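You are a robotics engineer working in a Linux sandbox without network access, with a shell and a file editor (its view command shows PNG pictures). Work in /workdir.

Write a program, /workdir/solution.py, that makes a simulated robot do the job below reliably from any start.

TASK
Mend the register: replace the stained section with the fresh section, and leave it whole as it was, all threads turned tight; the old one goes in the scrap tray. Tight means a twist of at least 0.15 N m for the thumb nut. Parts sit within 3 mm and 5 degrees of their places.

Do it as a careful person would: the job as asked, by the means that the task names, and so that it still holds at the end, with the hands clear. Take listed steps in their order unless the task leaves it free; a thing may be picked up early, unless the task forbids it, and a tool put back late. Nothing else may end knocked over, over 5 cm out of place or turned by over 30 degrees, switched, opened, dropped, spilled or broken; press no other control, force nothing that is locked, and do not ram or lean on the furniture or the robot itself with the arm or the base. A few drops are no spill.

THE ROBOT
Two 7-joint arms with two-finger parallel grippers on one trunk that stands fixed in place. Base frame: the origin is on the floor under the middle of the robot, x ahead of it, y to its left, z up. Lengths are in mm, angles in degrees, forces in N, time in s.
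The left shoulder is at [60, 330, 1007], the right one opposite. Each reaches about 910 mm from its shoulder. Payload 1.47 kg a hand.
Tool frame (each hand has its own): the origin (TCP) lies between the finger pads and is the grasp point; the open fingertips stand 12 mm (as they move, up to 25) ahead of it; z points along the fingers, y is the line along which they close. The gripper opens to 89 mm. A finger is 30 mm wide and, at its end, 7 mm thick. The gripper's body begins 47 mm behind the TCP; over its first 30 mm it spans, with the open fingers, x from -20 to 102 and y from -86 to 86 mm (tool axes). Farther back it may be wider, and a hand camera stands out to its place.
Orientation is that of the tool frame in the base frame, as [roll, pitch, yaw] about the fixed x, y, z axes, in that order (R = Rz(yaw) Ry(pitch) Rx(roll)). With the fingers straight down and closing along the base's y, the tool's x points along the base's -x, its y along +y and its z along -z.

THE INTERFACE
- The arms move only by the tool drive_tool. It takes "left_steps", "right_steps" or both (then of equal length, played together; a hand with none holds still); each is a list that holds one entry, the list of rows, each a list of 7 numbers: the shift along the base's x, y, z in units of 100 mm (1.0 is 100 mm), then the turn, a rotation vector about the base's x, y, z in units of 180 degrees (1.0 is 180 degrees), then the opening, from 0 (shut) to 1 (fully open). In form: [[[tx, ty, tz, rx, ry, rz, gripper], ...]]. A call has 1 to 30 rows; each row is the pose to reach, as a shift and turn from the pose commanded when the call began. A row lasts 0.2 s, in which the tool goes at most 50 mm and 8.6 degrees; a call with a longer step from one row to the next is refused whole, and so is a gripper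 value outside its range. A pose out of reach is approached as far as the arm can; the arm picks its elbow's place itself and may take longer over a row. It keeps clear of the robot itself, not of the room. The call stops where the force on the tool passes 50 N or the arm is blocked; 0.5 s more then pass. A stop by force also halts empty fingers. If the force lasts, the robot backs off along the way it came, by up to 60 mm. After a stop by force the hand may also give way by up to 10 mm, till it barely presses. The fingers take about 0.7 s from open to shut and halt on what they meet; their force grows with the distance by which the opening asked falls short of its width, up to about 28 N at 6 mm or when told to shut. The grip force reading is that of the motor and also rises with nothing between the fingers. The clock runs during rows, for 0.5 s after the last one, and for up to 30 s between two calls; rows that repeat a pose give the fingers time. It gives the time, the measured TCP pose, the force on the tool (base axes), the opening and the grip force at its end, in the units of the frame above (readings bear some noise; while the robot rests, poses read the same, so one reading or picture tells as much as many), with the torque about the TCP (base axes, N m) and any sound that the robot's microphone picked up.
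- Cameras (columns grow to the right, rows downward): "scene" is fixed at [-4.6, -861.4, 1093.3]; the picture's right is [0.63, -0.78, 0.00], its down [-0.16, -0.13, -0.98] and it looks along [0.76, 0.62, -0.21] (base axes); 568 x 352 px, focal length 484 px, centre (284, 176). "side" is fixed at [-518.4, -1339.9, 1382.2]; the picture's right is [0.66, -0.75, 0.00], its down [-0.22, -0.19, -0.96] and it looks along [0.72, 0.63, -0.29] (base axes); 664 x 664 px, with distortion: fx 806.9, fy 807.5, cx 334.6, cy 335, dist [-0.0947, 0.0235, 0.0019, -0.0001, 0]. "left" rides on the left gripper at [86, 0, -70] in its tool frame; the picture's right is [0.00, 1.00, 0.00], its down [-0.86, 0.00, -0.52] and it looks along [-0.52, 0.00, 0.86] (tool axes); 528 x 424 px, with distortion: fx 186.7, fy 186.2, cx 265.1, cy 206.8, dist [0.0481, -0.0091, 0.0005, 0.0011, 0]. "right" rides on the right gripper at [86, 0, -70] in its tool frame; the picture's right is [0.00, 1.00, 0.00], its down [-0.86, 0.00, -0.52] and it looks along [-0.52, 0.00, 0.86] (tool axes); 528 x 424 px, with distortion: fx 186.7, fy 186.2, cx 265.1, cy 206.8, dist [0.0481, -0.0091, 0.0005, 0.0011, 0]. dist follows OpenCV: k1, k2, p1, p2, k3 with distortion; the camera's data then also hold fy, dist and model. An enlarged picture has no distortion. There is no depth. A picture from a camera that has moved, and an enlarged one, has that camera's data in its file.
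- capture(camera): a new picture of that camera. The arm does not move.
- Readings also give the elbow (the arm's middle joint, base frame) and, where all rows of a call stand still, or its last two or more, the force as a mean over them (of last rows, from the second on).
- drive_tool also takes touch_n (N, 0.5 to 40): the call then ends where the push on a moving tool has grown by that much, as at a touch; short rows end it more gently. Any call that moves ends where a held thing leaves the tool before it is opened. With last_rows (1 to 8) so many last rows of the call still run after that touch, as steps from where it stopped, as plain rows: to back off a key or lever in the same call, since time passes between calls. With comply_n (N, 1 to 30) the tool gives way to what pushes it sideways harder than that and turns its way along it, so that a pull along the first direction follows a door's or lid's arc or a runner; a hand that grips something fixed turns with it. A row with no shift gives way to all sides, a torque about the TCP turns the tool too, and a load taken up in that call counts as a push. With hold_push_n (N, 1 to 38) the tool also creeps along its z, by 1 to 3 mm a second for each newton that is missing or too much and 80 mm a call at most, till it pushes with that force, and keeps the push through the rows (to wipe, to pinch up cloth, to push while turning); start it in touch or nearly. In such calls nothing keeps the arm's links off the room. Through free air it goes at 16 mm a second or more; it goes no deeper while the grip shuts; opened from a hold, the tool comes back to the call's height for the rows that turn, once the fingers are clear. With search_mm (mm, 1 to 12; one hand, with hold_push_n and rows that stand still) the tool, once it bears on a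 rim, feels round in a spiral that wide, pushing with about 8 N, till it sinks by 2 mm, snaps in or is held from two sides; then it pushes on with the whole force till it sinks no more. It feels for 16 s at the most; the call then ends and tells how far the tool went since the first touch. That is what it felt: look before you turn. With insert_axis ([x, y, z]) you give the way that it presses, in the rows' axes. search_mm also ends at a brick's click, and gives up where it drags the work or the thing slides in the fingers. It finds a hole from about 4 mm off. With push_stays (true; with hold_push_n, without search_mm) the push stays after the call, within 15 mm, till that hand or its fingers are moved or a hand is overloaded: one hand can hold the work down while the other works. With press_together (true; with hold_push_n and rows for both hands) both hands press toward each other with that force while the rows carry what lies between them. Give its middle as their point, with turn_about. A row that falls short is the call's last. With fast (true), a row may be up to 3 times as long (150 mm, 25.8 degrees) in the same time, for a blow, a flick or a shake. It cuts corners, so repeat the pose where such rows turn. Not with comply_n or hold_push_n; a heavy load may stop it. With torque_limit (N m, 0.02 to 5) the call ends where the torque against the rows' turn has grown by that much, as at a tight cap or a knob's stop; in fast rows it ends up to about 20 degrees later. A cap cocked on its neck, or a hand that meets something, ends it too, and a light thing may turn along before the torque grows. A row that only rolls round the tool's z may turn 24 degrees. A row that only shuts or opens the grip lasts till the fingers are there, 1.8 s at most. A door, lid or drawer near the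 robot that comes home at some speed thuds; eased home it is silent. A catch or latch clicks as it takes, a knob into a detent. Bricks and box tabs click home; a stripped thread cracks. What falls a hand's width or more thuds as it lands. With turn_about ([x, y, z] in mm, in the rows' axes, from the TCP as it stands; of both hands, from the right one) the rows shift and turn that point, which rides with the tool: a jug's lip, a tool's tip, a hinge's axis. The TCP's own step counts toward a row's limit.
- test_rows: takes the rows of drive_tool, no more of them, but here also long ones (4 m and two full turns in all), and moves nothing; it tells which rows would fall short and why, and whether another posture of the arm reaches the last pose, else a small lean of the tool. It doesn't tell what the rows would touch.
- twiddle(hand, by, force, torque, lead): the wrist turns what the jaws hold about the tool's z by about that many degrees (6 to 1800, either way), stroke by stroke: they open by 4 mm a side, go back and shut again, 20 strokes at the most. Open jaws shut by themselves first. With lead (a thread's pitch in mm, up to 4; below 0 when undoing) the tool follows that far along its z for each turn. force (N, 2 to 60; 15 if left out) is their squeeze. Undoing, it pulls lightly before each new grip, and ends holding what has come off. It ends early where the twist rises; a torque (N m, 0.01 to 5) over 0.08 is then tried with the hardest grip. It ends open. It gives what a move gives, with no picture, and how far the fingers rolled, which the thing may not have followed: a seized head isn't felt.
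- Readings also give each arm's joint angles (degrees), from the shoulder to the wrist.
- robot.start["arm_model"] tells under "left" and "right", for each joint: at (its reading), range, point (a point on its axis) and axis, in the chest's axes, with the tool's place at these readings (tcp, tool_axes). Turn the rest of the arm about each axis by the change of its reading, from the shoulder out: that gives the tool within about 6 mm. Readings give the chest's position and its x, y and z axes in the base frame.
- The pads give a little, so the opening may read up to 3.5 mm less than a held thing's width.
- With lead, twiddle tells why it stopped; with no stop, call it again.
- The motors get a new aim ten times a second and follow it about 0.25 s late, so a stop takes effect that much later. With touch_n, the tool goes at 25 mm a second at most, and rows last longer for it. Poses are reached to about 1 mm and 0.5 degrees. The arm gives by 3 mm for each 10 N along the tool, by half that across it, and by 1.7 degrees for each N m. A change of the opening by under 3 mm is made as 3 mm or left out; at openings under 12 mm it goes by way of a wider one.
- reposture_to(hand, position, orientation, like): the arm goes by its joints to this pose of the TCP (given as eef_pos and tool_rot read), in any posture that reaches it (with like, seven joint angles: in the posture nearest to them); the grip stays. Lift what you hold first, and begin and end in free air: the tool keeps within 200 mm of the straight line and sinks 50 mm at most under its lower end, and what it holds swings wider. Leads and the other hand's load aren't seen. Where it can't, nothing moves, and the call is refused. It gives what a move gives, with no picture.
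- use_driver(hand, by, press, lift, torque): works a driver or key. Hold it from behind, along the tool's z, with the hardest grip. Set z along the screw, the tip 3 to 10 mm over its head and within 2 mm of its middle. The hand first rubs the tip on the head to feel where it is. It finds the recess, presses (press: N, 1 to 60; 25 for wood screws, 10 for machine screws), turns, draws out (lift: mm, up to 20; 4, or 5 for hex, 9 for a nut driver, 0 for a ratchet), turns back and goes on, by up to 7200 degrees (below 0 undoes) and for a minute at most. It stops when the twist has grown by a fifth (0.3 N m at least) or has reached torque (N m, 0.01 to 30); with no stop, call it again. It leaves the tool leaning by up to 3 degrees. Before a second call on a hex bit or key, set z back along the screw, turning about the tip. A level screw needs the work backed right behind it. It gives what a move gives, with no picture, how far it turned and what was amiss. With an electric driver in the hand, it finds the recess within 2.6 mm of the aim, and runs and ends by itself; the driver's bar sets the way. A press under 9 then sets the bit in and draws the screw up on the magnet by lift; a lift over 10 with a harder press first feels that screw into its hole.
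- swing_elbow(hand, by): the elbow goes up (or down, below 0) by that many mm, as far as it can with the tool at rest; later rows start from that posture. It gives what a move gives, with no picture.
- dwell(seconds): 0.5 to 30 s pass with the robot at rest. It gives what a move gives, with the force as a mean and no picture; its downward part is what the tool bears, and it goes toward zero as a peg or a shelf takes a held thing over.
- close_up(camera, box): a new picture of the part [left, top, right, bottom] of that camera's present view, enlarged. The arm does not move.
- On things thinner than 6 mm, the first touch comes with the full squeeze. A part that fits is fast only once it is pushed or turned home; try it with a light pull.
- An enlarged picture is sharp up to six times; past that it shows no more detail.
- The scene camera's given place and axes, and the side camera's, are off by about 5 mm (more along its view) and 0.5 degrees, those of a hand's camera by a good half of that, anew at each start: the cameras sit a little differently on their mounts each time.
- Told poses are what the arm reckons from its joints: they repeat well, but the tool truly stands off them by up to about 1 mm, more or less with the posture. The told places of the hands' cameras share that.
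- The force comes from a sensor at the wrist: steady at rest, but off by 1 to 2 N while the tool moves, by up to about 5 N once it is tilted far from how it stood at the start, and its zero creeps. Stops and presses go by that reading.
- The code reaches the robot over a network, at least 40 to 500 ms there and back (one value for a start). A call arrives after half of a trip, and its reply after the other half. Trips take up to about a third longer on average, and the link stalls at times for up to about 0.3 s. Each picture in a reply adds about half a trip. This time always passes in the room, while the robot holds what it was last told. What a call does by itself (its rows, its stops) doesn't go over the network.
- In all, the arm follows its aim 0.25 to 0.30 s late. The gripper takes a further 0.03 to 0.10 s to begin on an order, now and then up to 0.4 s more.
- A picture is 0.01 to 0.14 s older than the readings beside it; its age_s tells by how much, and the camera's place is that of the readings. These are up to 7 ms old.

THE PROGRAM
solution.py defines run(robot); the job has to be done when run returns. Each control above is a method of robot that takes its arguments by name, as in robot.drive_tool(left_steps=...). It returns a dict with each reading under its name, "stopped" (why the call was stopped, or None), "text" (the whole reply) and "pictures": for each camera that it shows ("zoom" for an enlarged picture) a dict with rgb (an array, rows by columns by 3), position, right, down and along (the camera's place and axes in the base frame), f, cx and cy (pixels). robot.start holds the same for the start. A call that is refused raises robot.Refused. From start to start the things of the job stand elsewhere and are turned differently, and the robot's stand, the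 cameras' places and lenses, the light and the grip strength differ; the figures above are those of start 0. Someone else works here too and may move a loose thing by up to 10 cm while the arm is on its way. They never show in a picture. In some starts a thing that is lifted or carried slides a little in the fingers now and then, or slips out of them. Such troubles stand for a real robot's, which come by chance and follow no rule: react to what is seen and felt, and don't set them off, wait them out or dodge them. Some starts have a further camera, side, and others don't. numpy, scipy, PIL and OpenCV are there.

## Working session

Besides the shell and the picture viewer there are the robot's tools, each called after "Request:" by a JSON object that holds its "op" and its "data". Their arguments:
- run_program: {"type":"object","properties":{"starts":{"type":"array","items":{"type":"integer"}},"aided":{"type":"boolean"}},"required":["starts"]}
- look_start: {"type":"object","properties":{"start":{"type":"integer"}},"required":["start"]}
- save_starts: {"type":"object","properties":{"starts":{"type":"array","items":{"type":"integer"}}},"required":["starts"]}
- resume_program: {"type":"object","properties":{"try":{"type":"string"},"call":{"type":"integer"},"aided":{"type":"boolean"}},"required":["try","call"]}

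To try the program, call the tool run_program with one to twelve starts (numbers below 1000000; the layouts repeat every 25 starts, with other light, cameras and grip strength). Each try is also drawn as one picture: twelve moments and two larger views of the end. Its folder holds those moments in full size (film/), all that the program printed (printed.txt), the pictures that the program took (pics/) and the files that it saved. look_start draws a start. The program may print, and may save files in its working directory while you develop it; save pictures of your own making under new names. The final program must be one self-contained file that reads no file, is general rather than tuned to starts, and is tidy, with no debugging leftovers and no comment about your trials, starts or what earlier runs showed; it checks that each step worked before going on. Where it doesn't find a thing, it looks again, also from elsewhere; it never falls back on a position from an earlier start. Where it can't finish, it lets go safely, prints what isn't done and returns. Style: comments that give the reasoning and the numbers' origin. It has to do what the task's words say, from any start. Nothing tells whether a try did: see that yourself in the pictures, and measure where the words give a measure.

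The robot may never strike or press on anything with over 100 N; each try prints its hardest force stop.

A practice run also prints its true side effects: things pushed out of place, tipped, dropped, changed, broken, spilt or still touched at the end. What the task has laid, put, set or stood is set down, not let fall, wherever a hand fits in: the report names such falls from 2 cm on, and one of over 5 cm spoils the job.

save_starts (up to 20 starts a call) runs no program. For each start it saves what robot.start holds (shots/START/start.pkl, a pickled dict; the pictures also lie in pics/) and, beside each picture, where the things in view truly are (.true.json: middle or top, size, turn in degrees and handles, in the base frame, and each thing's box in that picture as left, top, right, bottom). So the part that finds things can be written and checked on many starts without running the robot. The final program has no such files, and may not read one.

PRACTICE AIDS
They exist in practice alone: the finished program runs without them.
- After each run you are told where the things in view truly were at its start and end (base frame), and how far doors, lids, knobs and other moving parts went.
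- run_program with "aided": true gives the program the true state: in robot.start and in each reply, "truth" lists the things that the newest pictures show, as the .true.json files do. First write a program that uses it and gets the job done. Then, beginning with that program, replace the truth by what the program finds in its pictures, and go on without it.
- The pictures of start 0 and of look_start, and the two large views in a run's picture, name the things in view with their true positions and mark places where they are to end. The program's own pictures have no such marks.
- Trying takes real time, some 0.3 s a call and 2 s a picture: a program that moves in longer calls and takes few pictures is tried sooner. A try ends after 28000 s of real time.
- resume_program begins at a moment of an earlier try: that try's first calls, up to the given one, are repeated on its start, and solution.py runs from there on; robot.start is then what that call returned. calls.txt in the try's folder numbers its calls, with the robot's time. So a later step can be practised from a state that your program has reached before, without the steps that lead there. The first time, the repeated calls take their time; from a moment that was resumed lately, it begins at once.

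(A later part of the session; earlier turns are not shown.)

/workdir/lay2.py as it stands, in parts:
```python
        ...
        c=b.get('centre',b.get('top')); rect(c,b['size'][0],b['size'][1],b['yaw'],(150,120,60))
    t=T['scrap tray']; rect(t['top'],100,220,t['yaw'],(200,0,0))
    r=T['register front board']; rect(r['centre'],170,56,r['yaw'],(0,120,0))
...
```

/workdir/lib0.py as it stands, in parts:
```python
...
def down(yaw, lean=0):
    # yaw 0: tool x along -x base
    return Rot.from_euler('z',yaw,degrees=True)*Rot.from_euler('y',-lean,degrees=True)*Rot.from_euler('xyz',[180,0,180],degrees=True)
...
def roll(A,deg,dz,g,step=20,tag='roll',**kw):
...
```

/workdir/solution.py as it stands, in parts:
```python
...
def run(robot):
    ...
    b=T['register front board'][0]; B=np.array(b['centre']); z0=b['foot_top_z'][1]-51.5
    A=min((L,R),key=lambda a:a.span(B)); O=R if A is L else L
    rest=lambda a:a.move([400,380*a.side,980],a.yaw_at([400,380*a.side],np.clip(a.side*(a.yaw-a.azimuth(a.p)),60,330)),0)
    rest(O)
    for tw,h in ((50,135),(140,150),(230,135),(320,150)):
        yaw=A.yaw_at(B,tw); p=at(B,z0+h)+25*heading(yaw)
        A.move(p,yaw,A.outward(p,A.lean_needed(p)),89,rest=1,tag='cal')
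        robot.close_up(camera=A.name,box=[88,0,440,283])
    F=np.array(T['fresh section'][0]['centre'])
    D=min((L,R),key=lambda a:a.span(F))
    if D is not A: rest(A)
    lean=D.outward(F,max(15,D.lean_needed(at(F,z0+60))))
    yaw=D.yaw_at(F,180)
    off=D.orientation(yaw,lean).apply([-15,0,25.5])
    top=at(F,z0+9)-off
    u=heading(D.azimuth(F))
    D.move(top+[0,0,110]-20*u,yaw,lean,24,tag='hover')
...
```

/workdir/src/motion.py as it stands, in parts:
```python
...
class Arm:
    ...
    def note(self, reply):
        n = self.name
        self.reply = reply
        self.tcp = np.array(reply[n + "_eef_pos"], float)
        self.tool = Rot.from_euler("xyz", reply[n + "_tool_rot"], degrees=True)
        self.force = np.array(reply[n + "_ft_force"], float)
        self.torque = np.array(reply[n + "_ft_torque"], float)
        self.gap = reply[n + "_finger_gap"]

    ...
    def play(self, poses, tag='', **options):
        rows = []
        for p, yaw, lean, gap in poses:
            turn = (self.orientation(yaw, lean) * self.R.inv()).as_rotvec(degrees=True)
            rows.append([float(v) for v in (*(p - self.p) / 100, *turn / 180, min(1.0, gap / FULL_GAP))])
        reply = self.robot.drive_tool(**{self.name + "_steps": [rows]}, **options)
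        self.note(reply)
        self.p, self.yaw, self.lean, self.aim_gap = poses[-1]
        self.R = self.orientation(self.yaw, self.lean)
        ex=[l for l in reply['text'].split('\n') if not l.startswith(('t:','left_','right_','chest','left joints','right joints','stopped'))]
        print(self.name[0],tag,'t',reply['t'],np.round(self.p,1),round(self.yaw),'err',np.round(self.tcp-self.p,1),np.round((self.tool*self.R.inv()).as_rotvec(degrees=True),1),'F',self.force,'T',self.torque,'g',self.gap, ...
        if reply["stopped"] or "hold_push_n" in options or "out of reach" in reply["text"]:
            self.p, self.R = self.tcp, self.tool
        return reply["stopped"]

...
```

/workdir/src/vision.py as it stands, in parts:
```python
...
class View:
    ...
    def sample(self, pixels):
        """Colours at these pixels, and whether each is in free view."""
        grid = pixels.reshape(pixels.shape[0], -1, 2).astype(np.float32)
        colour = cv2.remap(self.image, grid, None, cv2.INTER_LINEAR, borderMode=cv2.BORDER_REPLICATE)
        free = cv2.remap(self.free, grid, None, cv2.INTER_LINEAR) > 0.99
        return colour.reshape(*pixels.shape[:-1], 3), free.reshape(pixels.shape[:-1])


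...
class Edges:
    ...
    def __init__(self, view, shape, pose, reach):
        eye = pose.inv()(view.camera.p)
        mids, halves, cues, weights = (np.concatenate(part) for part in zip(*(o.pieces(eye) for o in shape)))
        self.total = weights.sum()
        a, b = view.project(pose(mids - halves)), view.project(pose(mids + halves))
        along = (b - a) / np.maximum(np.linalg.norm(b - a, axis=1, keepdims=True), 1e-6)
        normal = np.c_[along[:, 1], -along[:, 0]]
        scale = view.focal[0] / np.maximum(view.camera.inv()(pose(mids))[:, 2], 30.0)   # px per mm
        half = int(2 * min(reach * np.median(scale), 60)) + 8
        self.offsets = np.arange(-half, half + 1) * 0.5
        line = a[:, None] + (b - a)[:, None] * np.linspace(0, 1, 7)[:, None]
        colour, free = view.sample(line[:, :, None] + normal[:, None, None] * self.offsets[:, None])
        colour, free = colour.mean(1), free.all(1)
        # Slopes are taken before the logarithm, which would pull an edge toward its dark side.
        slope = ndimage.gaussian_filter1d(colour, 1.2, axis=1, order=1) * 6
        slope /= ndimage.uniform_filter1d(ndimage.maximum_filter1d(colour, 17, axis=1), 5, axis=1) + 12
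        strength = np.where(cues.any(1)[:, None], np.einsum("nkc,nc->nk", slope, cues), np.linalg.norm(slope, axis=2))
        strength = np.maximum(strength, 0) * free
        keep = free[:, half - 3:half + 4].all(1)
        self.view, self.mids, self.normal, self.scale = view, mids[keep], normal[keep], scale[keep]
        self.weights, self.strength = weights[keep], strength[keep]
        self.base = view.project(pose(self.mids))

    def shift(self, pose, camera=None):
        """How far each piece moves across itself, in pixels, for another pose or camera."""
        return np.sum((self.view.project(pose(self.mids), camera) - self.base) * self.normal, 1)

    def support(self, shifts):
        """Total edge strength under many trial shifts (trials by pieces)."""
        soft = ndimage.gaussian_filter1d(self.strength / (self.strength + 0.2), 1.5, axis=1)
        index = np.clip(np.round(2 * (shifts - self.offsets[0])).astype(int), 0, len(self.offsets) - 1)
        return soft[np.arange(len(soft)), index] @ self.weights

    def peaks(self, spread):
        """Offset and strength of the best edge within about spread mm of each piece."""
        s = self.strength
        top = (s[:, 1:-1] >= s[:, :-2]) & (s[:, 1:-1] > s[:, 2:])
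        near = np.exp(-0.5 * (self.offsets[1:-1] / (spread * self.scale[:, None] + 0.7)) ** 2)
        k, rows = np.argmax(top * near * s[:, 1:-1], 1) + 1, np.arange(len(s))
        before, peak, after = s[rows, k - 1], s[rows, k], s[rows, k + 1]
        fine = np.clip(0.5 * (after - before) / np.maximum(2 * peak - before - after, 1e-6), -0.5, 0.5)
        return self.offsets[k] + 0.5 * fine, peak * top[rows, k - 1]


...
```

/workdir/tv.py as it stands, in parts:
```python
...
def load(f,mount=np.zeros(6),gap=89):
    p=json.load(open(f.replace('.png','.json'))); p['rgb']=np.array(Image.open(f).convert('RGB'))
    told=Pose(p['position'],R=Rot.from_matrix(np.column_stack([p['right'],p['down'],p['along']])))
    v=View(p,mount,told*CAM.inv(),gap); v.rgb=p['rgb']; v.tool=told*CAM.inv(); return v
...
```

View /workdir/view/m.png

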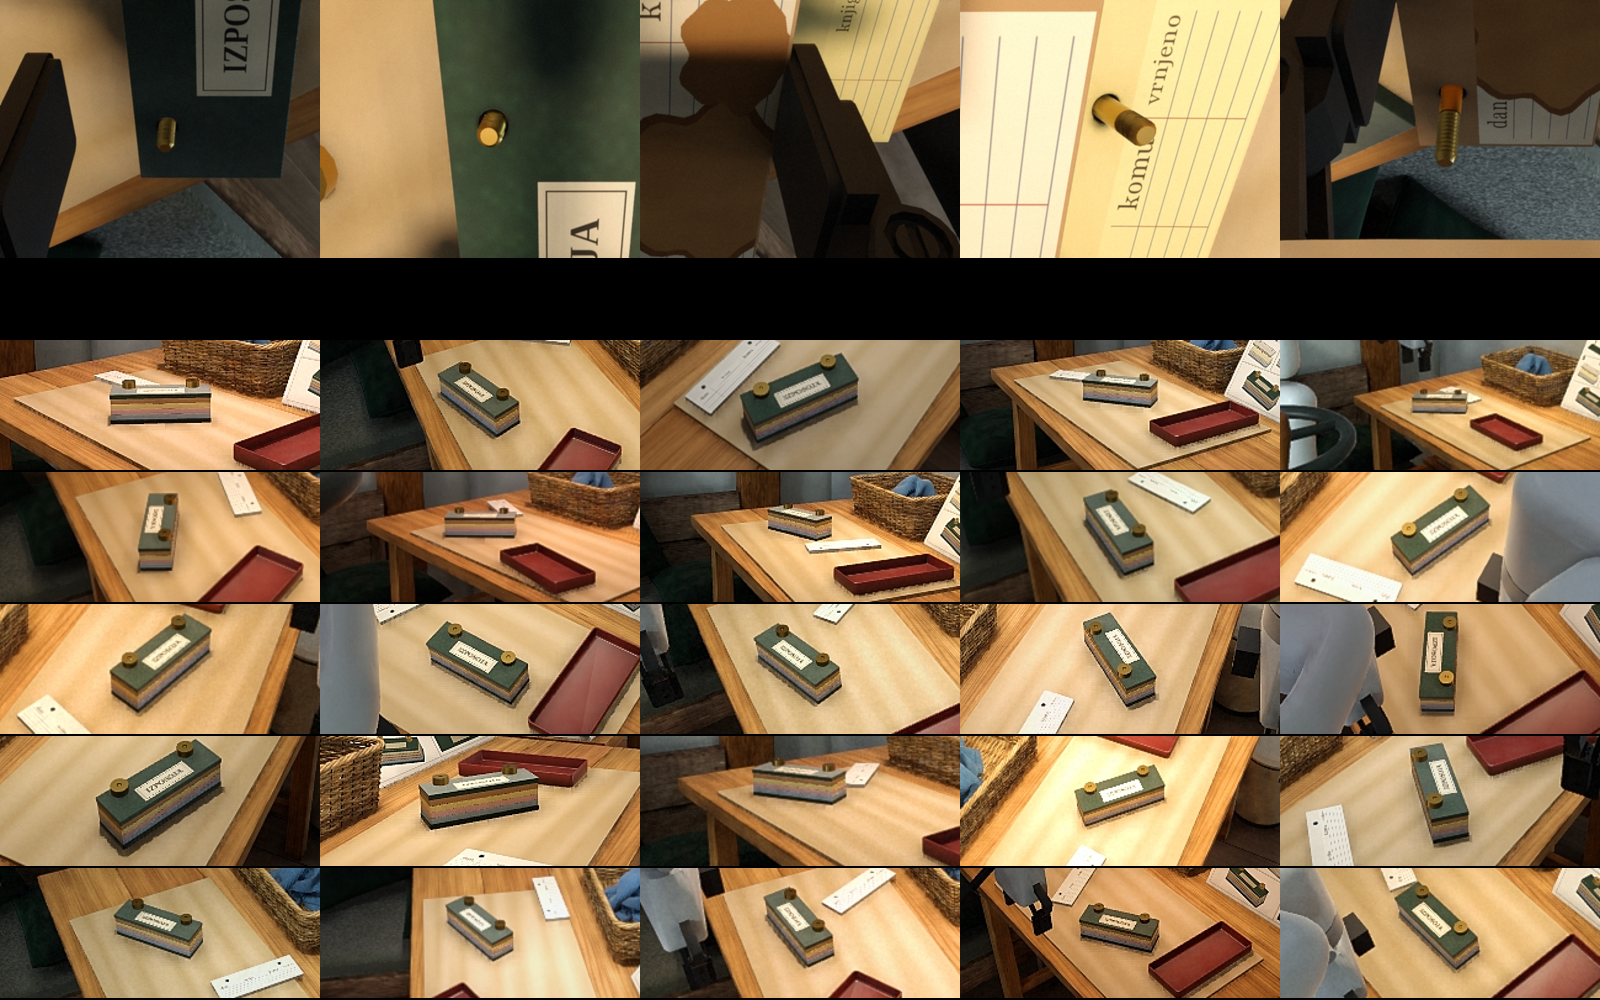

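```bash
cd /workdir && mkdir -p old && cp src/*.py tv.py old/ && cat > src/a_geometry.py <<'E'
"""Mend the register: exchange its stained section for the fresh one.

The register is a stack of plates on two posts, shut by a cover and two thumb nuts. It is
set where both hands reach it, opened, mended, shut again and put back where it stood.
Everything is found by fitting its known outline to the pictures of the hand cameras;
the height of the work board is found by touch. Units: mm, degrees, N and N m.
"""
from itertools import groupby, product

import cv2
import numpy as np
from scipy import ndimage
from scipy.spatial.transform import Rotation as Rot

UP = np.array([0.0, 0.0, 1.0])


class Mishap(Exception):
    """A step went wrong; another try may do."""


class Stuck(Exception):
    """The job cannot go on."""


# --------------------------------------------------------------------------- geometry

def heading(angle):
    a = np.radians(angle)
    return np.array([np.cos(a), np.sin(a), 0.0])


def wrap(angle, period=360.0):
    return (angle + period / 2) % period - period / 2


def at(xy, z):
    return np.array([xy[0], xy[1], z], float)


def box_corners(xs, ys, zs):
    return np.array(list(product(xs, ys, zs)), float)


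def rectangle(length, width, x=0.0, y=0.0):
    return np.array([[1, 1], [-1, 1], [-1, -1], [1, -1]]) * [length / 2, width / 2] + [x, y]


def circle(radius, x=0.0, y=0.0, n=12):
    a = (np.arange(n) + 0.5) * 2 * np.pi / n
    return np.c_[np.cos(a), np.sin(a)] * radius / np.cos(np.pi / n) + [x, y]


class Pose:
    """A place and a turn. Calling it takes points from its own axes to its parent's."""

    def __init__(self, p, yaw=0.0, R=None):
        self.p = np.array(p, float)
        self.R = Rot.from_euler("z", yaw, degrees=True) if R is None else R

    def __call__(self, points):
        return self.p + np.asarray(points, float) @ self.R.as_matrix().T

    def __mul__(self, other):
        return Pose(self(other.p), R=self.R * other.R)

    @property
    def yaw(self):
        x = self.R.apply([1, 0, 0])
        return np.degrees(np.arctan2(x[1], x[0]))

    @property
    def tilt(self):
        return np.degrees(np.arccos(np.clip(self.R.apply(UP)[2], -1, 1)))

    def inv(self):
        return Pose(-self.R.inv().apply(self.p), R=self.R.inv())

    def nudged(self, d):
        """Shifted by d[:3] and turned by the rotation vector d[3:], in its own axes."""
        return self * Pose(d[:3], R=Rot.from_rotvec(d[3:], degrees=True))

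    def turned(self, angle):
        return self * Pose(np.zeros(3), angle)

    def shifted(self, by):
        return Pose(self.p + by, R=self.R)

    def level(self, z):
        return Pose(at(self.p, z), self.yaw)

    def close_to(self, other, distance, angle):
        turn = np.degrees((self.R.inv() * other.R).magnitude())
        return np.linalg.norm(self.p - other.p) <= distance and turn <= angle


E
cat > src/b_things.py <<'E'
# --------------------------------------------------------------------------- the things

# A thing's pose is the middle of its underside; x runs along it and y toward its holes.
# All sizes are those of the parts themselves. The stack is an 8 mm back board, four
# sections of 8.9 mm, of which the stained one is the uppermost, and an 8 mm cover.
SECTION_SEAT, COVER_SEAT, NUT_SEAT, POST_TOP = 34.7, 43.6, 51.6, 62.0
POSTS = np.array([[-55.0, 16.0, 0.0], [55.0, 16.0, 0.0]])
THREAD_PITCH = 1.0
THREAD_LENGTH = 6.5         # a nut comes free this far over its seat; the post's end is plain
TRAY_FLOOR = 4.0

# Weights on the relative change of red, green and blue that make it rise across an edge
# toward the inside of a thing of that colour. Where they sum to about nothing, the edge
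# of a shadow gives no answer. ANY takes every change.
DARK, BRIGHT, WHITE, PALE = (-1, 0.4, 0), (0.5, 0.5, 0), (-1.2, 0, 2), (-1, 0, 1.5)
YELLOW, RED, BRASS, ANY = (-4, 4.3, 0), (1, -2, 0.5), (0.7, 0, -1.4), (0, 0, 0)


class Outline:
    """A closed contour at height z, in short pieces. With wall, a side of that colour runs down to z = 0."""

    def __init__(self, corners, z, cue, wall=None, piece=14.0, weight=1.0):
        self.corners, self.z, self.cue, self.wall, self.weight = corners, z, np.array(cue, float), wall, weight
        mids, halves = [], []
        for a, b in zip(corners, np.roll(corners, -1, 0)):
            n = max(1, round(np.linalg.norm(b - a) / piece))
            mids += [at(a + (b - a) * (k + 0.5) / n, z) for k in range(n)]
            halves += [at((b - a) * 0.4 / n, 0.0)] * n
        self.mids, self.halves = np.array(mids), np.array(halves)

    def pieces(self, eye):
        """Middle, half length, cue and weight of each edge piece that shows from this eye."""
        facing = np.sum(np.cross(self.halves, UP) * (eye - self.mids), 1) > 0
        for mid, half, faces_eye in zip(self.mids, self.halves, facing):
            if self.wall and faces_eye:
                # The wall's foot is the border; its top is a crease of uncertain contrast.
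                yield at(mid, 0.0), half, self.wall, self.weight
                yield mid, half, ANY, 0.4 * self.weight
            else:
                yield mid, half, self.cue, self.weight


class Post:
    """The silhouette of a post from height z up: 6 mm thick, with a 0.8 mm chamfer at its tip."""

    def __init__(self, foot, z):
        self.foot, self.z = foot, z

    def pieces(self, eye):
        away = np.degrees(np.arctan2(*(self.foot - eye)[1::-1]))
        for side, z in product((-1, 1), np.arange(POST_TOP - 2.5, self.z + 3, -3.0)):
            yield at(self.foot, z) + 3 * heading(away + 90 * side), -1.3 * side * UP, BRASS, 0.6
        for angle in away + np.arange(-60, 61, 30):
            yield at(self.foot, POST_TOP - 0.8) + 3 * heading(angle), 0.5 * heading(angle + 90), BRASS, 0.6


def face(kind, z, wall):
    """What shows of a plate whose top is at z. The first outline is the one to search for."""
    if kind == "cover":
        label = Outline(rectangle(80.7, 26.5, 0, -7.8), z + 0.2, BRIGHT, piece=9)
        return [Outline(rectangle(170, 56), z, DARK, wall), label]
    rim = rectangle(168, 55, 0, 0.5)
    if kind == "stained":
        # Its rim is tan like the board, so the white sheet on it counts for more.
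        return [Outline(rectangle(164, 34, 0, -8.5), z, WHITE), Outline(rim, z, ANY, wall, weight=0.5)]
    return [Outline(rim, z, WHITE if kind == "fresh" else YELLOW, wall)]


def holes(z, cue=ANY):
    return [Outline(circle(3.8, x, y, 10), z, cue, weight=0.7) for x, y, _ in POSTS]


def posts(z):
    return [Post(foot, z) for foot in POSTS]


class Thing:
    def __init__(self, name, size, shape, grip_height=2.0, seat=None):
        self.name, self.size, self.shape = name, np.array(size, float), shape
        self.grip_height = grip_height      # of the fingertips over its underside
        self.seat = seat                    # its pose in the register, while it is part of that
        self.pose = None
        self.lost = False                   # it fell, so that its height and tilt are unknown too

    def corners(self, pose=None, margin=0.0):
        x, y = self.size[:2] / 2 + margin
        return (pose or self.pose)(box_corners((-x, x), (-y, y), (0, self.size[2])))

    def extent(self, angle):
        """Half its size along a level line at this angle to its length."""
        return np.abs(heading(angle)) @ self.size / 2

    def apart(self, places, yaw, other):
        """The gap to another thing if this one lay at these places, along the best dividing axis."""
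        axes = (yaw, yaw + 90, other.pose.yaw, other.pose.yaw + 90)
        return np.max([np.abs((places - other.pose.p) @ heading(a))
                       - self.extent(a - yaw) - other.extent(a - other.pose.yaw) for a in axes], 0)


E
cat > src/c_vision.py <<'E'
# --------------------------------------------------------------------------- seeing

# How far each freedom (x, y, z and the turns about them) of a fitted pose may give.
FLAT = np.array([30, 30, 0.01, 0.01, 0.01, 20])     # lying level at a known height
LEVEL = np.array([30, 30, 10, 0.01, 0.01, 20])      # lying level
FALLEN = np.array([30, 30, 10, 10, 10, 20])         # lying anyhow
HELD = np.array([10, 0.5, 1, 0.3, 3, 0.3])          # between two flat pads
MOUNT = np.array([3, 3, 3, 0.3, 0.3, 0.3])          # the stated error of a hand camera's seat
FOUND = 0.62                # share of its edges that a thing must show; clutter reaches about half


def tip_length(gap):
    """How far the fingertips stand ahead of the TCP: the fingers swing forward as they shut."""
    return float(np.interp(gap, [0, 24, 32, 55, 65, 89], [25.0, 25.7, 25.3, 22.5, 20.6, 12.5]))


class View:
    """A hand camera's picture, with the parts that the hand hides masked."""

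    def __init__(self, picture, mount, hand, gap):
        axes = np.column_stack([picture["right"], picture["down"], picture["along"]])
        self.told = Pose(picture["position"], R=Rot.from_matrix(axes))
        self.camera = self.told.nudged(mount)
        self.focal = np.array([picture["f"], picture.get("fy", picture["f"])])
        self.centre = np.array([picture["cx"], picture["cy"]]) - 0.5
        self.dist = picture.get("dist", np.zeros(5))
        self.image = cv2.GaussianBlur(np.asarray(picture["rgb"], np.float32), (0, 0), 0.7)
        self.free = np.ones(self.image.shape[:2], np.float32)
        tip = tip_length(gap)
        for side in (-1, 1):    # each finger's pad and its linkage, then the palm
            self.hide(hand(box_corners((-17, 17), side * (gap / 2 + np.array([-1, 11])), (tip - 45, tip + 2))))
            self.hide(hand(box_corners((-20, 20), side * (gap / 2 + np.array([-1, 40])), (-55, tip - 40))))
        self.hide(hand(box_corners((-20, 22), (-86, 86), (-65, -45))))

    def hide(self, corners):
        pixels = np.clip(self.project(corners), -3000, 3000)
        cv2.fillConvexPoly(self.free, cv2.convexHull(pixels.astype(np.int32)), 0.0)

    def project(self, points, camera=None):
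        q = (camera or self.camera).inv()(points)
        x, y = np.moveaxis(q[..., :2] / np.maximum(q[..., 2:], 1.0), -1, 0)
        k1, k2, p1, p2, k3 = self.dist
        r2 = np.minimum(x * x + y * y, 4.0)     # the lens model folds back outside the picture
        k = 1 + r2 * (k1 + r2 * (k2 + r2 * k3))
        bent = np.stack([x * k + 2 * p1 * x * y + p2 * (r2 + 2 * x * x),
                         y * k + p1 * (r2 + 2 * y * y) + 2 * p2 * x * y], -1)
        return self.centre + self.focal * bent

    def sample(self, pixels):
        """Colours at these pixels, and whether each is in free view."""
        grid = np.clip(pixels, -3000, 3000).reshape(len(pixels), -1, 2).astype(np.float32)
        colour = cv2.remap(self.image, grid, None, cv2.INTER_LINEAR, borderMode=cv2.BORDER_REPLICATE)
        free = cv2.remap(self.free, grid, None, cv2.INTER_LINEAR) > 0.99
        return colour.reshape(*pixels.shape[:-1], 3), free.reshape(pixels.shape[:-1])


class Edges:
    """Edge strength across each piece of a shape, as one view shows it within reach of a pose."""

    def __init__(self, view, shape, pose, reach):
        eye = pose.inv()(view.camera.p)
        mids, halves, cues, weights = map(np.array, zip(*(piece for part in shape for piece in part.pieces(eye))))
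        a, b = view.project(pose(mids - halves)), view.project(pose(mids + halves))
        along = (b - a) / np.maximum(np.linalg.norm(b - a, axis=1, keepdims=True), 1e-6)
        normal = np.c_[along[:, 1], -along[:, 0]]
        scale = view.focal[0] / np.maximum(view.camera.inv()(pose(mids))[:, 2], 30.0)   # pixels per mm
        per_mm = 2 * np.median(scale)           # the profiles are sampled at half pixels
        middle = int(min((reach + 2) * per_mm, 150)) + 8
        self.offsets = np.arange(-middle, middle + 1) * 0.5
        line = a[:, None] + (b - a)[:, None] * np.linspace(0, 1, 7)[:, None]
        colour, free = view.sample(line[:, :, None] + normal[:, None, None] * self.offsets[:, None])
        colour, free = colour.mean(1), free.all(1)
        # Changes are taken relative to the brightness nearby, so that shade does not weaken them.
        bright = ndimage.uniform_filter1d(ndimage.maximum_filter1d(colour, 17, axis=1), 5, axis=1) + 12

        def step(blur):
            change = ndimage.gaussian_filter1d(colour, blur, axis=1, order=1) * 5 * blur / bright
            return np.where(cues.any(1)[:, None], np.einsum("nkc,nc->nk", change, cues), np.linalg.norm(change, axis=2))

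        # A border shows both sharply and through a blur of 1 mm, which a printed line does not.
        strength = np.maximum(np.minimum(step(1.2), step(max(per_mm, 2.5))), 0) * free
        keep = free[:, middle - 3:middle + 4].all(1)
        self.view, self.total, self.weights, self.strength = view, weights.sum(), weights[keep], strength[keep]
        self.mids, self.normal, self.scale = mids[keep], normal[keep], scale[keep]
        self.base = view.project(pose(self.mids))

    def shift(self, pose, camera=None):
        """How far each piece moves across itself, in pixels, for another pose or camera."""
        return np.sum((self.view.project(pose(self.mids), camera) - self.base) * self.normal, 1)

    def slopes(self, pose, mount=None):
        """The shift of each piece for a unit change in each freedom of the pose, and of the mount."""
        small = np.eye(6) * 0.01
        shifts = [self.shift(pose.nudged(d)) for d in small]
        if mount is not None:
            shifts += [self.shift(pose, self.view.told.nudged(mount + d)) for d in small]
        return np.array(shifts) / 0.01

    def support(self, shifts):
        """Total edge strength under many trial shifts (trials by pieces)."""
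        soft = ndimage.gaussian_filter1d(self.strength / (self.strength + 0.2), 1 + np.median(self.scale), axis=1)
        index = np.clip(np.round(2 * (shifts - self.offsets[0])).astype(int), 0, len(self.offsets) - 1)
        return soft[np.arange(len(soft)), index] @ self.weights

    def peaks(self, spread):
        """Offset and strength of the best edge within about spread mm of each piece."""
        s = self.strength
        top = (s[:, 1:-1] >= s[:, :-2]) & (s[:, 1:-1] > s[:, 2:])
        near = np.exp(-0.5 * (self.offsets[1:-1] / (spread * self.scale[:, None] + 0.7)) ** 2)
        k, rows = np.argmax(top * near * s[:, 1:-1], 1) + 1, np.arange(len(s))
        before, peak, after = s[rows, k - 1], s[rows, k], s[rows, k + 1]
        fine = np.clip(0.5 * (after - before) / np.maximum(2 * peak - before - after, 1e-6), -0.5, 0.5)
        return self.offsets[k] + 0.5 * fine, peak * top[rows, k - 1]


def edges_in(views, shape, pose, reach):
    return [e for e in (Edges(view, shape, pose, reach) for view in views) if len(e.mids)]


def rough_fit(views, shape, pose, reach, give):
    """The best pose on a grid over the three freedoms that give the most."""
    freest = np.argsort(-give, kind="stable")[:3]
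    ranges = np.r_[[reach] * 3, [min(6.0, reach)] * 3]
    trials = np.zeros((15 ** 3, 6))
    trials[:, freest] = np.array(list(product(np.linspace(-1, 1, 15), repeat=3))) * ranges[freest]
    support = -1e-3 * np.linalg.norm(trials, axis=1)
    for e in edges_in(views, shape, pose, 2 * reach):
        support += e.support(trials @ e.slopes(pose))
    return pose.nudged(trials[np.argmax(support)])


def fit(views, shape, pose, reach=0.0, give=FLAT, mount=None):
    """Fit a shape's edges to the views, from up to reach mm off, by robust least squares.

    Gives the pose and the share of the shape's edges found there. With mount, the camera's
    seat on the hand is fitted too, in place."""
    if reach:
        pose = rough_fit(views, shape, pose, reach, give)
    offset = np.zeros(6)
    stiffness = 1 / (give if mount is None else np.r_[give, MOUNT])
    for spread in (2.0, 1.5, 1.0, 0.6, 0.4):
        edges = edges_in(views, shape, pose, 2.5 * spread)
        if not edges:
            return pose, 0.0
        rows, misses = [np.diag(stiffness)], [-stiffness * (offset if mount is None else np.r_[offset, mount])]
        found = 0.0
        for e in edges:
            miss, strength = e.peaks(spread)
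            # An edge is good to about half a pixel; faint and outlying ones count for less.
            w = 2 * np.sqrt(e.weights * strength / (strength + 0.1)) / (1 + (miss / (spread * e.scale + 0.5)) ** 2)
            rows.append(e.slopes(pose, mount).T * w[:, None])
            misses.append(miss * w)
            found += e.weights @ ((strength > 0.08) & (np.abs(miss) < 0.6 * e.scale + 0.7))
        d = np.linalg.lstsq(np.vstack(rows), np.concatenate(misses), rcond=None)[0]
        pose, offset = pose.nudged(d[:6]), offset + d[:6]
        if mount is not None:
            mount += d[6:]
            for view in views:
                view.camera = view.told.nudged(mount)
    # A glimpse of less than about half of the shape must not pass for the whole.
    return pose, found / max(sum(e.weights.sum() for e in edges), 0.55 * edges[0].total)


def ring_scores(gx, gy, free, radius):
    """How well a nut's rim and bore fit round each cell. Brass is now darker, now brighter than
    its ground, so gradients are squared as complex numbers, which makes both signs agree."""
    field = np.sum((gx + 1j * gy) ** 2, 2)
    field *= free / (np.abs(field) + 0.03 ** 2)
    z = np.arange(-15, 16) + 1j * np.arange(-15, 16)[:, None]
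    ring = (np.abs(np.abs(z) - radius) < 1.0) + 1.5 * (np.abs(np.abs(z) - 3.3) < 1.0)
    kernel = ring * np.exp(2j * np.angle(z)) / ring.sum()
    yield 0.0, sum(cv2.filter2D(part(field).astype(np.float32), -1, part(kernel)) for part in (np.real, np.imag))


def rectangle_scores(gx, gy, free, size):
    """How well a rectangle fits round each cell, turn by turn: the inward flux of the unit
    gradient through its sides, which is a box sum of that gradient's divergence."""
    norm = free / (np.hypot(gx, gy) + 0.04)
    sink = -(np.gradient(gx * norm, axis=1) + np.gradient(gy * norm, axis=0)).astype(np.float32)
    box = tuple(int(s / 2) * 2 + 1 for s in size)
    for yaw in np.arange(0, 180, 270 / size[0]):    # a step moves the ends by about two cells
        turn = cv2.getRotationMatrix2D((len(sink) // 2,) * 2, yaw, 1.0)
        flux = cv2.boxFilter(cv2.warpAffine(sink, turn, sink.shape), -1, box, normalize=False) / (2 * sum(box))
        yield yaw, cv2.warpAffine(flux, turn, sink.shape, flags=cv2.INTER_LINEAR | cv2.WARP_INVERSE_MAP)


def candidates(view, outline, centre, radius):
    """Scores and poses of the likeliest places within radius of centre for a thing lying at its height."""
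    size = np.ptp(outline.corners, axis=0)
    is_round = np.isclose(*size)
    cell = np.clip(size[1] / 23, 1.0, 4.0)
    n = int((radius + size[0] / 2 + 10) / cell)
    x, y = np.meshgrid(*[np.arange(-n, n + 1) * cell] * 2)
    colour, free = view.sample(view.project(np.stack([x, y, 0 * x + outline.z], -1) + centre))
    gy, gx = np.gradient(cv2.GaussianBlur(np.log(colour + 12), (0, 0), 1.0 if is_round else 1.6), axis=(0, 1))
    best, best_yaw = np.zeros(x.shape), np.zeros(x.shape)
    for yaw, score in (ring_scores(gx, gy, free, size[0] / 2) if is_round
                       else rectangle_scores(gx @ outline.cue, gy @ outline.cue, free, size / cell)):
        best_yaw[score > best] = yaw
        best = np.maximum(best, score)
    best[np.hypot(x, y) > radius] = 0
    for _ in range(3):
        k = np.unravel_index(np.argmax(best), best.shape)
        if best[k] > 0.2:
            for flip in (0,) if is_round else (0, 180):
                middle = Pose(centre + np.array([x[k], y[k], 0]), best_yaw[k] + flip)
                yield best[k], middle * Pose(at(-outline.corners.mean(0), 0))
        best[np.hypot(x - x[k], y - y[k]) < size[1] / 2] = 0


def spot(views, shape, centres, radius, give=FLAT, allowed=lambda pose: True):
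    """Search the views for a shape round any of the centres; gives the best pose and its share of edges."""
    guesses = [guess for view, centre in product(views, centres) for guess in candidates(view, shape[0], centre, radius)]
    guesses = [pose for _, pose in sorted(guesses, key=lambda guess: -guess[0]) if allowed(pose)]
    fits = [fit(views, shape, pose, 8, give) for pose in guesses[:14]]
    if not fits:
        return None, 0.0
    return fit(views, shape, max(fits, key=lambda result: result[1])[0], 0, give)


E
python3 - <<'E'
import pickle
for s in range(25):
    d=pickle.load(open(f'/workdir/shots/{s}/start.pkl','rb'))
    print(s,d['left_eef_pos'],d['left_tool_rot'],d['left_joint angles'][6],d['right_eef_pos'],d['right_tool_rot'],d['right_joint angles'][6],d['chest position'],list(d['pictures']))
E
```

```text
0 [457.2, 69.0, 990.7] [180.0, 0.0, 179.8] -146.8 [385.0, -257.0, 1080.0] [180.0, 0.0, 179.9] -145.6 [-0.1, -0.1, 1007.1] ['scene', 'right', 'left', 'side']
1 [357.6, 158.5, 1105.8] [-179.8, 0.0, 179.9] -137.7 [435.5, -156.1, 1058.2] [180.0, 0.0, 179.9] -146.8 [-0.1, -0.0, 1007.1] ['scene', 'right', 'left', 'side']
2 [397.1, 237.5, 1092.5] [-180.0, -0.1, 180.0] -154.9 [385.7, -64.6, 1083.5] [179.9, -0.2, 180.0] -140.9 [0.0, 0.1, 1007.0] ['scene', 'right', 'left', 'side']
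3 [358.2, 157.7, 1095.5] [-179.9, -0.1, -179.9] -137.5 [432.1, -167.5, 1017.4] [179.9, 0.0, 180.0] -146.4 [0.1, 0.0, 1007.0] ['scene', 'right', 'left', 'side']
4 [458.9, 273.0, 999.7] [-179.9, 0.2, 180.0] -139.9 [446.0, -124.3, 983.9] [-180.0, 0.0, -180.0] -151.0 [-0.0, -0.1, 1007.1] ['scene', 'right', 'left', 'side']
5 [420.7, 193.0, 1079.7] [-180.0, 0.0, 180.0] -143.7 [359.6, -155.9, 1091.7] [179.9, 0.0, 179.9] -138.7 [-0.1, -0.1, 1007.0] ['scene', 'right', 'left', 'side']
6 [416.9, 201.4, 1064.1] [-180.0, 0.0, -179.9] -143.4 [446.4, -121.7, 1040.7] [180.0, 0.0, -180.0] -150.0 [-0.0, -0.0, 1007.0] ['scene', 'right', 'left', 'side']
7 [402.8, 228.1, 1091.1] [180.0, 0.0, -180.0] -143.4 [428.3, -174.6, 1011.0] [-179.9, 0.0, -179.9] -146.2 [0.1, -0.1, 1007.0] ['scene', 'right', 'left', 'side']
8 [368.1, 133.9, 1086.1] [-180.0, 0.0, 180.0] -144.1 [406.5, -221.9, 1095.8] [-179.9, 0.0, 179.9] -132.7 [-0.1, 0.0, 1006.8] ['scene', 'right', 'left', 'side']
9 [436.6, 152.5, 1019.5] [179.9, -0.1, 179.9] -150.6 [456.8, -228.4, 1024.2] [180.0, 0.0, 180.0] -138.6 [-0.0, -0.0, 1007.0] ['scene', 'right', 'left', 'side']
10 [425.7, 181.5, 1011.0] [-180.0, -0.1, 180.0] -143.4 [422.3, -189.6, 1060.6] [179.8, -0.1, 179.8] -146.2 [0.1, 0.1, 1007.0] ['scene', 'right', 'left', 'side']
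11 [440.7, 141.7, 1040.1] [-180.0, -0.1, -179.9] -150.3 [417.3, -200.1, 1079.6] [-180.0, 0.1, 180.0] -132.8 [0.1, -0.0, 1006.8] ['scene', 'right', 'left', 'side']
12 [443.1, 133.3, 995.0] [180.0, -0.1, 180.0] -150.4 [412.5, -210.2, 1059.1] [179.9, 0.0, 179.9] -132.4 [0.1, 0.0, 1007.1] ['scene', 'right', 'left', 'side']
13 [427.6, 177.3, 1001.8] [180.0, 0.0, -179.9] -143.4 [389.2, -249.4, 1061.3] [179.9, 0.0, -179.8] -145.4 [0.1, 0.1, 1007.0] ['scene', 'right', 'left', 'side']
14 [444.2, 129.5, 1017.3] [-180.0, 0.0, -179.9] -150.0 [455.9, -255.7, 1064.8] [-180.0, 0.0, 180.0] -142.2 [0.0, 0.2, 1007.0] ['scene', 'right', 'left', 'side']
15 [400.6, 232.5, 1077.2] [180.0, 0.0, -179.9] -143.1 [435.5, -156.2, 1016.8] [180.0, 0.0, -179.9] -146.6 [0.0, -0.0, 1006.9] ['scene', 'right', 'left', 'side']
16 [496.2, 83.7, 1103.1] [180.0, 0.0, 180.0] -149.5 [425.3, -298.2, 1081.0] [180.0, 0.0, -180.0] -142.9 [-0.1, 0.0, 1007.0] ['scene', 'right', 'left', 'side']
17 [354.3, 298.3, 1102.7] [-180.0, 0.0, 180.0] -151.6 [382.6, -82.4, 1095.2] [-180.0, 0.0, 180.0] -141.1 [-0.1, -0.0, 1006.8] ['scene', 'right', 'left', 'side']
18 [375.9, 109.1, 1068.9] [-180.0, 0.0, -180.0] -139.1 [420.6, -194.4, 1052.9] [180.0, 0.1, -180.0] -146.1 [0.0, 0.1, 1007.1] ['scene', 'right', 'left', 'side']
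19 [375.2, 110.4, 1105.0] [-180.0, 0.0, 179.9] -141.2 [424.8, -184.6, 1068.8] [180.0, 0.0, -180.0] -146.5 [-0.1, 0.0, 1007.2] ['scene', 'right', 'left', 'side']
20 [463.7, 264.7, 1011.9] [-179.9, 0.1, -180.0] -139.6 [372.5, -121.7, 1079.7] [-180.0, 0.0, 179.9] -139.7 [-0.1, 0.1, 1006.8] ['scene', 'right', 'left', 'side']
21 [402.7, 228.4, 1051.4] [-179.8, 0.1, -179.8] -153.2 [385.3, -70.3, 1068.5] [180.0, 0.0, -180.0] -141.3 [0.0, 0.0, 1007.1] ['scene', 'right', 'left', 'side']
22 [378.9, 99.7, 1064.3] [180.0, 0.0, 179.9] -140.7 [453.2, -283.0, 998.0] [-180.0, -0.1, 179.9] -147.2 [-0.0, -0.1, 1006.9] ['scene', 'right', 'left', 'side']
23 [444.2, 129.9, 1033.7] [-180.0, 0.0, -180.0] -150.0 [424.7, -183.7, 1014.8] [180.0, -0.1, 179.9] -146.0 [0.1, -0.0, 1007.0] ['scene', 'right', 'left', 'side']
24 [382.1, 82.0, 1089.4] [-179.9, 0.0, -179.9] -141.2 [500.2, -250.7, 1014.7] [-179.9, 0.0, 180.0] -146.2 [-0.1, -0.0, 1007.1] ['scene', 'right', 'left', 'side']
```

```bash
cd /workdir && python3 - <<'E'
import re
s=open('src/c_vision.py').read()
s=s.replace('''    for spread in (2.0, 1.5, 1.0, 0.6, 0.4):
        edges =''','''    for spread in (2.0, 1.5, 1.0, 0.6, 0.4):
        if mount is not None:
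            for view in views:
                view.camera = view.told.nudged(mount)
        edges =''')
s=s.replace('''            mount += d[6:]
            for view in views:
                view.camera = view.told.nudged(mount)
''','''            mount += d[6:]
''')
open('src/c_vision.py','w').write(s)
E
rm src/motion.py src/vision.py
cat > src/d_arm.py <<'E'
# --------------------------------------------------------------------------- moving

FINGERS_DOWN = Rot.from_euler("xyz", [180, 0, 180], degrees=True)
FULL_GAP = 89.0
STRETCH_LIMIT = 636.0       # from shoulder to wrist; the straight arm measures 649
GIVE = np.array([0.15, 0.15, 0.3])      # mm that the upright hand yields to each newton
TOUCH = 3.0                 # just over the error of the force reading in motion
CLEAR = 110.0               # of the TCP over the board: the fingertips pass 20 mm over the posts


def hand_pose(stance):
    """A stance is x, y, z, the yaw of the upright hand and then its lean about x and y.

    The yaw counts on past a full turn, as the wrist does; changing it alone rolls the wrist."""
    lean = Rot.from_rotvec(at(stance[4:], 0), degrees=True)
    return Pose(stance[:3], R=lean * Rot.from_euler("z", stance[3], degrees=True) * FINGERS_DOWN)


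def upright(p, yaw):
    return hand_pose(np.r_[p, yaw, 0, 0])


def tips_at(point, yaw, lean, gap):
    """The hand with its fingertips over a point and their lowest corner at that height.

    It leans about the closing line with the camera uppermost, so both tips stay level."""
    corner = 15 * np.sin(np.radians(abs(lean)))     # half a finger's width
    return upright(point + corner * UP, yaw).nudged([0, 0, 0, 0, lean, 0]) * Pose(-tip_length(gap) * UP)


class Arm:
    """One arm with its hand and camera."""

    def __init__(self, robot, name):
        self.robot, self.name = robot, name
        self.side = 1 if name == "left" else -1
        self.shoulder = np.array(robot.start["chest position"]) + [60.0, 330.0 * self.side, 0.0]
        self.read(robot.start)
        self.free_force = self.force
        self.aim, self.aim_gap = self.stance(self.hand, unwind=True), self.gap
        self.mount = np.zeros(6)            # how the camera truly sits, against what is told
        self.lens = View(robot.start["pictures"][name], self.mount, self.hand, self.gap)
        self.camera_seat = self.hand.inv() * self.lens.told
        self.floor = -np.inf                # the board's height as this arm feels it
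        self.held = self.grip = None        # what it carries, and that thing's pose in the hand

    def read(self, reply):
        position, angles, force, torque, self.gap = (
            reply[f"{self.name}_{key}"] for key in ("eef_pos", "tool_rot", "ft_force", "ft_torque", "finger_gap"))
        self.hand = Pose(position, R=Rot.from_euler("xyz", angles, degrees=True))
        self.force, self.twist = np.array(force, float), torque[2]

    # ---- reach

    def span(self, places):
        return np.linalg.norm((places - self.shoulder)[..., :2], axis=-1)

    def azimuth(self, p):
        return np.degrees(np.arctan2(*(p - self.shoulder)[1::-1]))

    def mid_yaw(self, p):
        """The yaw at which the wrist can roll half a turn either way."""
        return self.azimuth(p) + 202 * self.side

    def roll(self, pose):
        return self.stance(pose, unwind=True)[3] - self.mid_yaw(pose.p)

    def stretch(self, pose):
        """From shoulder to wrist, which by the arm's model is 247 mm behind the TCP and 76 mm off its axis."""
        x, y, z = pose.inv()(self.shoulder)
        return np.hypot(z + 247, np.hypot(x, y) - 76)

    def drawn_in(self, pose):
        """The nearest pose within reach, for places from which the hand only looks."""
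        while self.stretch(pose) > STRETCH_LIMIT:
            pose = pose.shifted(-3 * heading(self.azimuth(pose.p)))
        return pose

    # ---- rows

    def stance(self, pose, unwind=False):
        """The stance of a pose, with the yaw nearest the present one or, unwound, within the wrist's range."""
        axis = np.cross(-UP, pose.R.apply(UP))
        sine = max(np.linalg.norm(axis), 1e-9)
        lean = axis / sine * np.degrees(np.arcsin(min(sine, 1.0)))
        yaw = Pose(pose.p, R=Rot.from_rotvec(-lean, degrees=True) * pose.R * FINGERS_DOWN.inv()).yaw
        near = self.mid_yaw(pose.p) if unwind else self.aim[3]
        return np.r_[pose.p, near + wrap(yaw - near), lean[:2]]

    def adopt(self):
        """Rows count from the pose last commanded; after a stop, that is known only from the readings."""
        self.aim = self.stance(self.hand.shifted(-GIVE * (self.force - self.free_force)))

    def play(self, stances, gaps=None, **options):
        """Drive through the stances; tells whether the touch or torque limit in options ended that."""
        gaps = np.broadcast_to(self.aim_gap if gaps is None else gaps, len(stances))
        for first in range(0, len(stances), 30):
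            origin, rows = hand_pose(self.aim), []
            for stance, gap in zip(stances[first:first + 30], gaps[first:]):
                turn = (hand_pose(stance).R * origin.R.inv()).as_rotvec(degrees=True)
                rows.append(np.r_[(stance[:3] - origin.p) / 100, turn / 180, min(gap / FULL_GAP, 1)].tolist())
            reply = self.robot.drive_tool(**{self.name + "_steps": [rows]}, **options)
            self.read(reply)
            self.aim, self.aim_gap = stance, gap
            if reply["stopped"] or "hold_push_n" in options or not self.hand.close_to(hand_pose(stance), 10, 10):
                self.adopt()
            if self.held and self.gap < self.held.size[1] - 5:
                raise Mishap(f"the {self.lose().name} slipped out of the fingers")
            if reply["stopped"] and not options:
                raise Mishap(f"the {self.name} arm was stopped: {reply['stopped']}")
            if reply["stopped"]:
                return True
        return False

    def lose(self):
        thing, self.held = self.held, None
        thing.pose, thing.lost = (self.hand * self.grip).level(self.floor), True
        return thing

    def route(self, goal, step):
        """Stances from the present aim to the goal, within a row's limits of 8.6 degrees, or 24 for a bare roll.

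        What the way leaves over of the roll is done at its nearer, more upright end."""
        start, change = self.aim, goal - self.aim
        lean = np.linalg.norm(change[4:])
        count = int(np.ceil(max(np.linalg.norm(change[:3]) / step, lean / 7, 1)))
        on_the_way = 0.9 * np.sqrt((7.5 * count) ** 2 - lean ** 2)
        rest = np.eye(6)[3] * (change[3] - np.clip(change[3], -on_the_way, on_the_way))
        legs = [(change - rest, count), (rest, int(np.ceil(abs(rest[3]) / 23)))]
        if self.span(goal[:3]) + 10 * np.hypot(*goal[4:]) > self.span(start[:3]) + 10 * np.hypot(*start[4:]):
            legs.reverse()
        return start + np.cumsum([leg / rows for leg, rows in legs for _ in range(rows)], axis=0)

    # ---- moves

    def move(self, pose, step=30.0, **options):
        return self.play(self.route(self.stance(pose), step), **options)

    def shift(self, by, step=30.0, **options):
        return self.move(hand_pose(self.aim).shifted(by), step, **options)

    def fingers(self, gap):
        self.play([self.aim], gap)

    def rise(self):
        if self.aim[2] < self.floor + CLEAR - 10:
            self.shift((self.floor + CLEAR - self.aim[2]) * UP, step=20)

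    def travel(self, pose, gap=FULL_GAP):
        """Take the empty hand over everything to a pose, or to above it."""
        self.rise()
        goal = self.stance(self.drawn_in(pose.shifted(max(self.floor + CLEAR - pose.p[2], 0) * UP)), unwind=True)
        self.play([*self.route(goal, 45), goal], gap)
        self.free_force = self.force
        self.adopt()

    def retire(self):
        """Wait beside the trunk, out of the other arm's way."""
        place = np.array([400.0, 380.0 * self.side, 980.0])
        if np.linalg.norm(self.hand.p - place) > 20:
            roll = np.clip(self.aim[3] - self.mid_yaw(self.hand.p), -135, 135)
            self.travel(upright(place, self.mid_yaw(place) + roll))

    def settle(self, pose, within):
        """Go to a nearby pose in free air. The arm misses by up to 1 mm but reads true, so it is corrected."""
        for _ in range(4):
            self.move(pose, step=20)
            self.free_force = self.force
            self.adopt()
            if self.hand.close_to(pose, within, within):
                return
        if not self.hand.close_to(pose, 2.5, 2.5):
            raise Mishap(f"the {self.name} hand does not get to its place")

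    def lower(self, z):
        """Sink to the height z, or until something is touched."""
        return self.shift((z - self.aim[2]) * UP, step=4, touch_n=TOUCH)

    def feel_height(self, point, doubt):
        """The height of a surface that is expected within doubt of the point, or None."""
        gap = 12        # the tips come down on either side of a post, but on a nut
        pose = tips_at(point, self.mid_yaw(point) + np.clip(self.roll(self.hand), -135, 135), 0, gap)
        self.travel(pose, gap)
        self.settle(pose.shifted(doubt * UP), 1.0)
        height = self.hand.p[2] - tip_length(gap) if self.lower(pose.p[2] - doubt) else None
        self.rise()
        return height

    # ---- pictures

    def view(self, points=None, mask_load=True):
        """A new picture, enlarged (up to the sixfold that stays sharp) to just show the points."""
        if points is None:
            picture = self.robot.capture(camera=self.name)["pictures"][self.name]
        else:
            whole = np.array(self.lens.free.shape[::-1])
            pixels = np.clip(self.lens.project(points, (self.hand * self.camera_seat).nudged(self.mount)), 0, whole)
            size = whole * max(*(np.ptp(pixels, axis=0) / whole), 1 / 6)
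            corner = np.clip((pixels.min(0) + pixels.max(0) - size) / 2, 0, whole - size)
            box = [int(v) for v in (*corner, *(corner + size))]
            picture = self.robot.close_up(camera=self.name, box=box)["pictures"]["zoom"]
        view = View(picture, self.mount, self.hand, self.gap)
        if self.held and mask_load:
            view.hide(self.held.corners(self.hand * self.grip, margin=2))
        return view

    def details(self, points):
        """One close view of the 20 mm round each point."""
        return [self.view(p + box_corners(*[(-20, 20)] * 2, (-10, 10)), mask_load=False) for p in points]


E
cat > src/e_job.py <<'E'
# --------------------------------------------------------------------------- the bench

TRIES = 6
EASY_SPAN = 675.0           # from the shoulder: an upright hand works here with 35 mm to spare


class Bench:
    """The things on the work board, and how they are found, picked up and set down."""

    def __init__(self, robot):
        self.arms = [Arm(robot, "right"), Arm(robot, "left")]
        self.board = Thing("work board", (620, 330, 0), [Outline(rectangle(620, 330), 0, PALE, piece=40)])
        self.tray = Thing("scrap tray", (220, 100, 25), [Outline(rectangle(220, 100), 25, RED, RED)])
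        self.register = Thing("register", (170, 56, POST_TOP), face("cover", NUT_SEAT, DARK), grip_height=30)
        self.cover = Thing("cover", (170, 56, 8), face("cover", 8, DARK) + holes(8), seat=Pose(COVER_SEAT * UP))
        self.stained = Thing("stained section", (168, 55, 9), face("stained", 9, ANY) + holes(9),
                             seat=Pose(SECTION_SEAT * UP))
        self.fresh = Thing("fresh section", (168, 55, 9), face("fresh", 9, ANY) + holes(9, (0, 0, -1)))
        # A nut has twelve flats, 23.2 mm across. Held 3 mm up, the fingertips stay off the cover.
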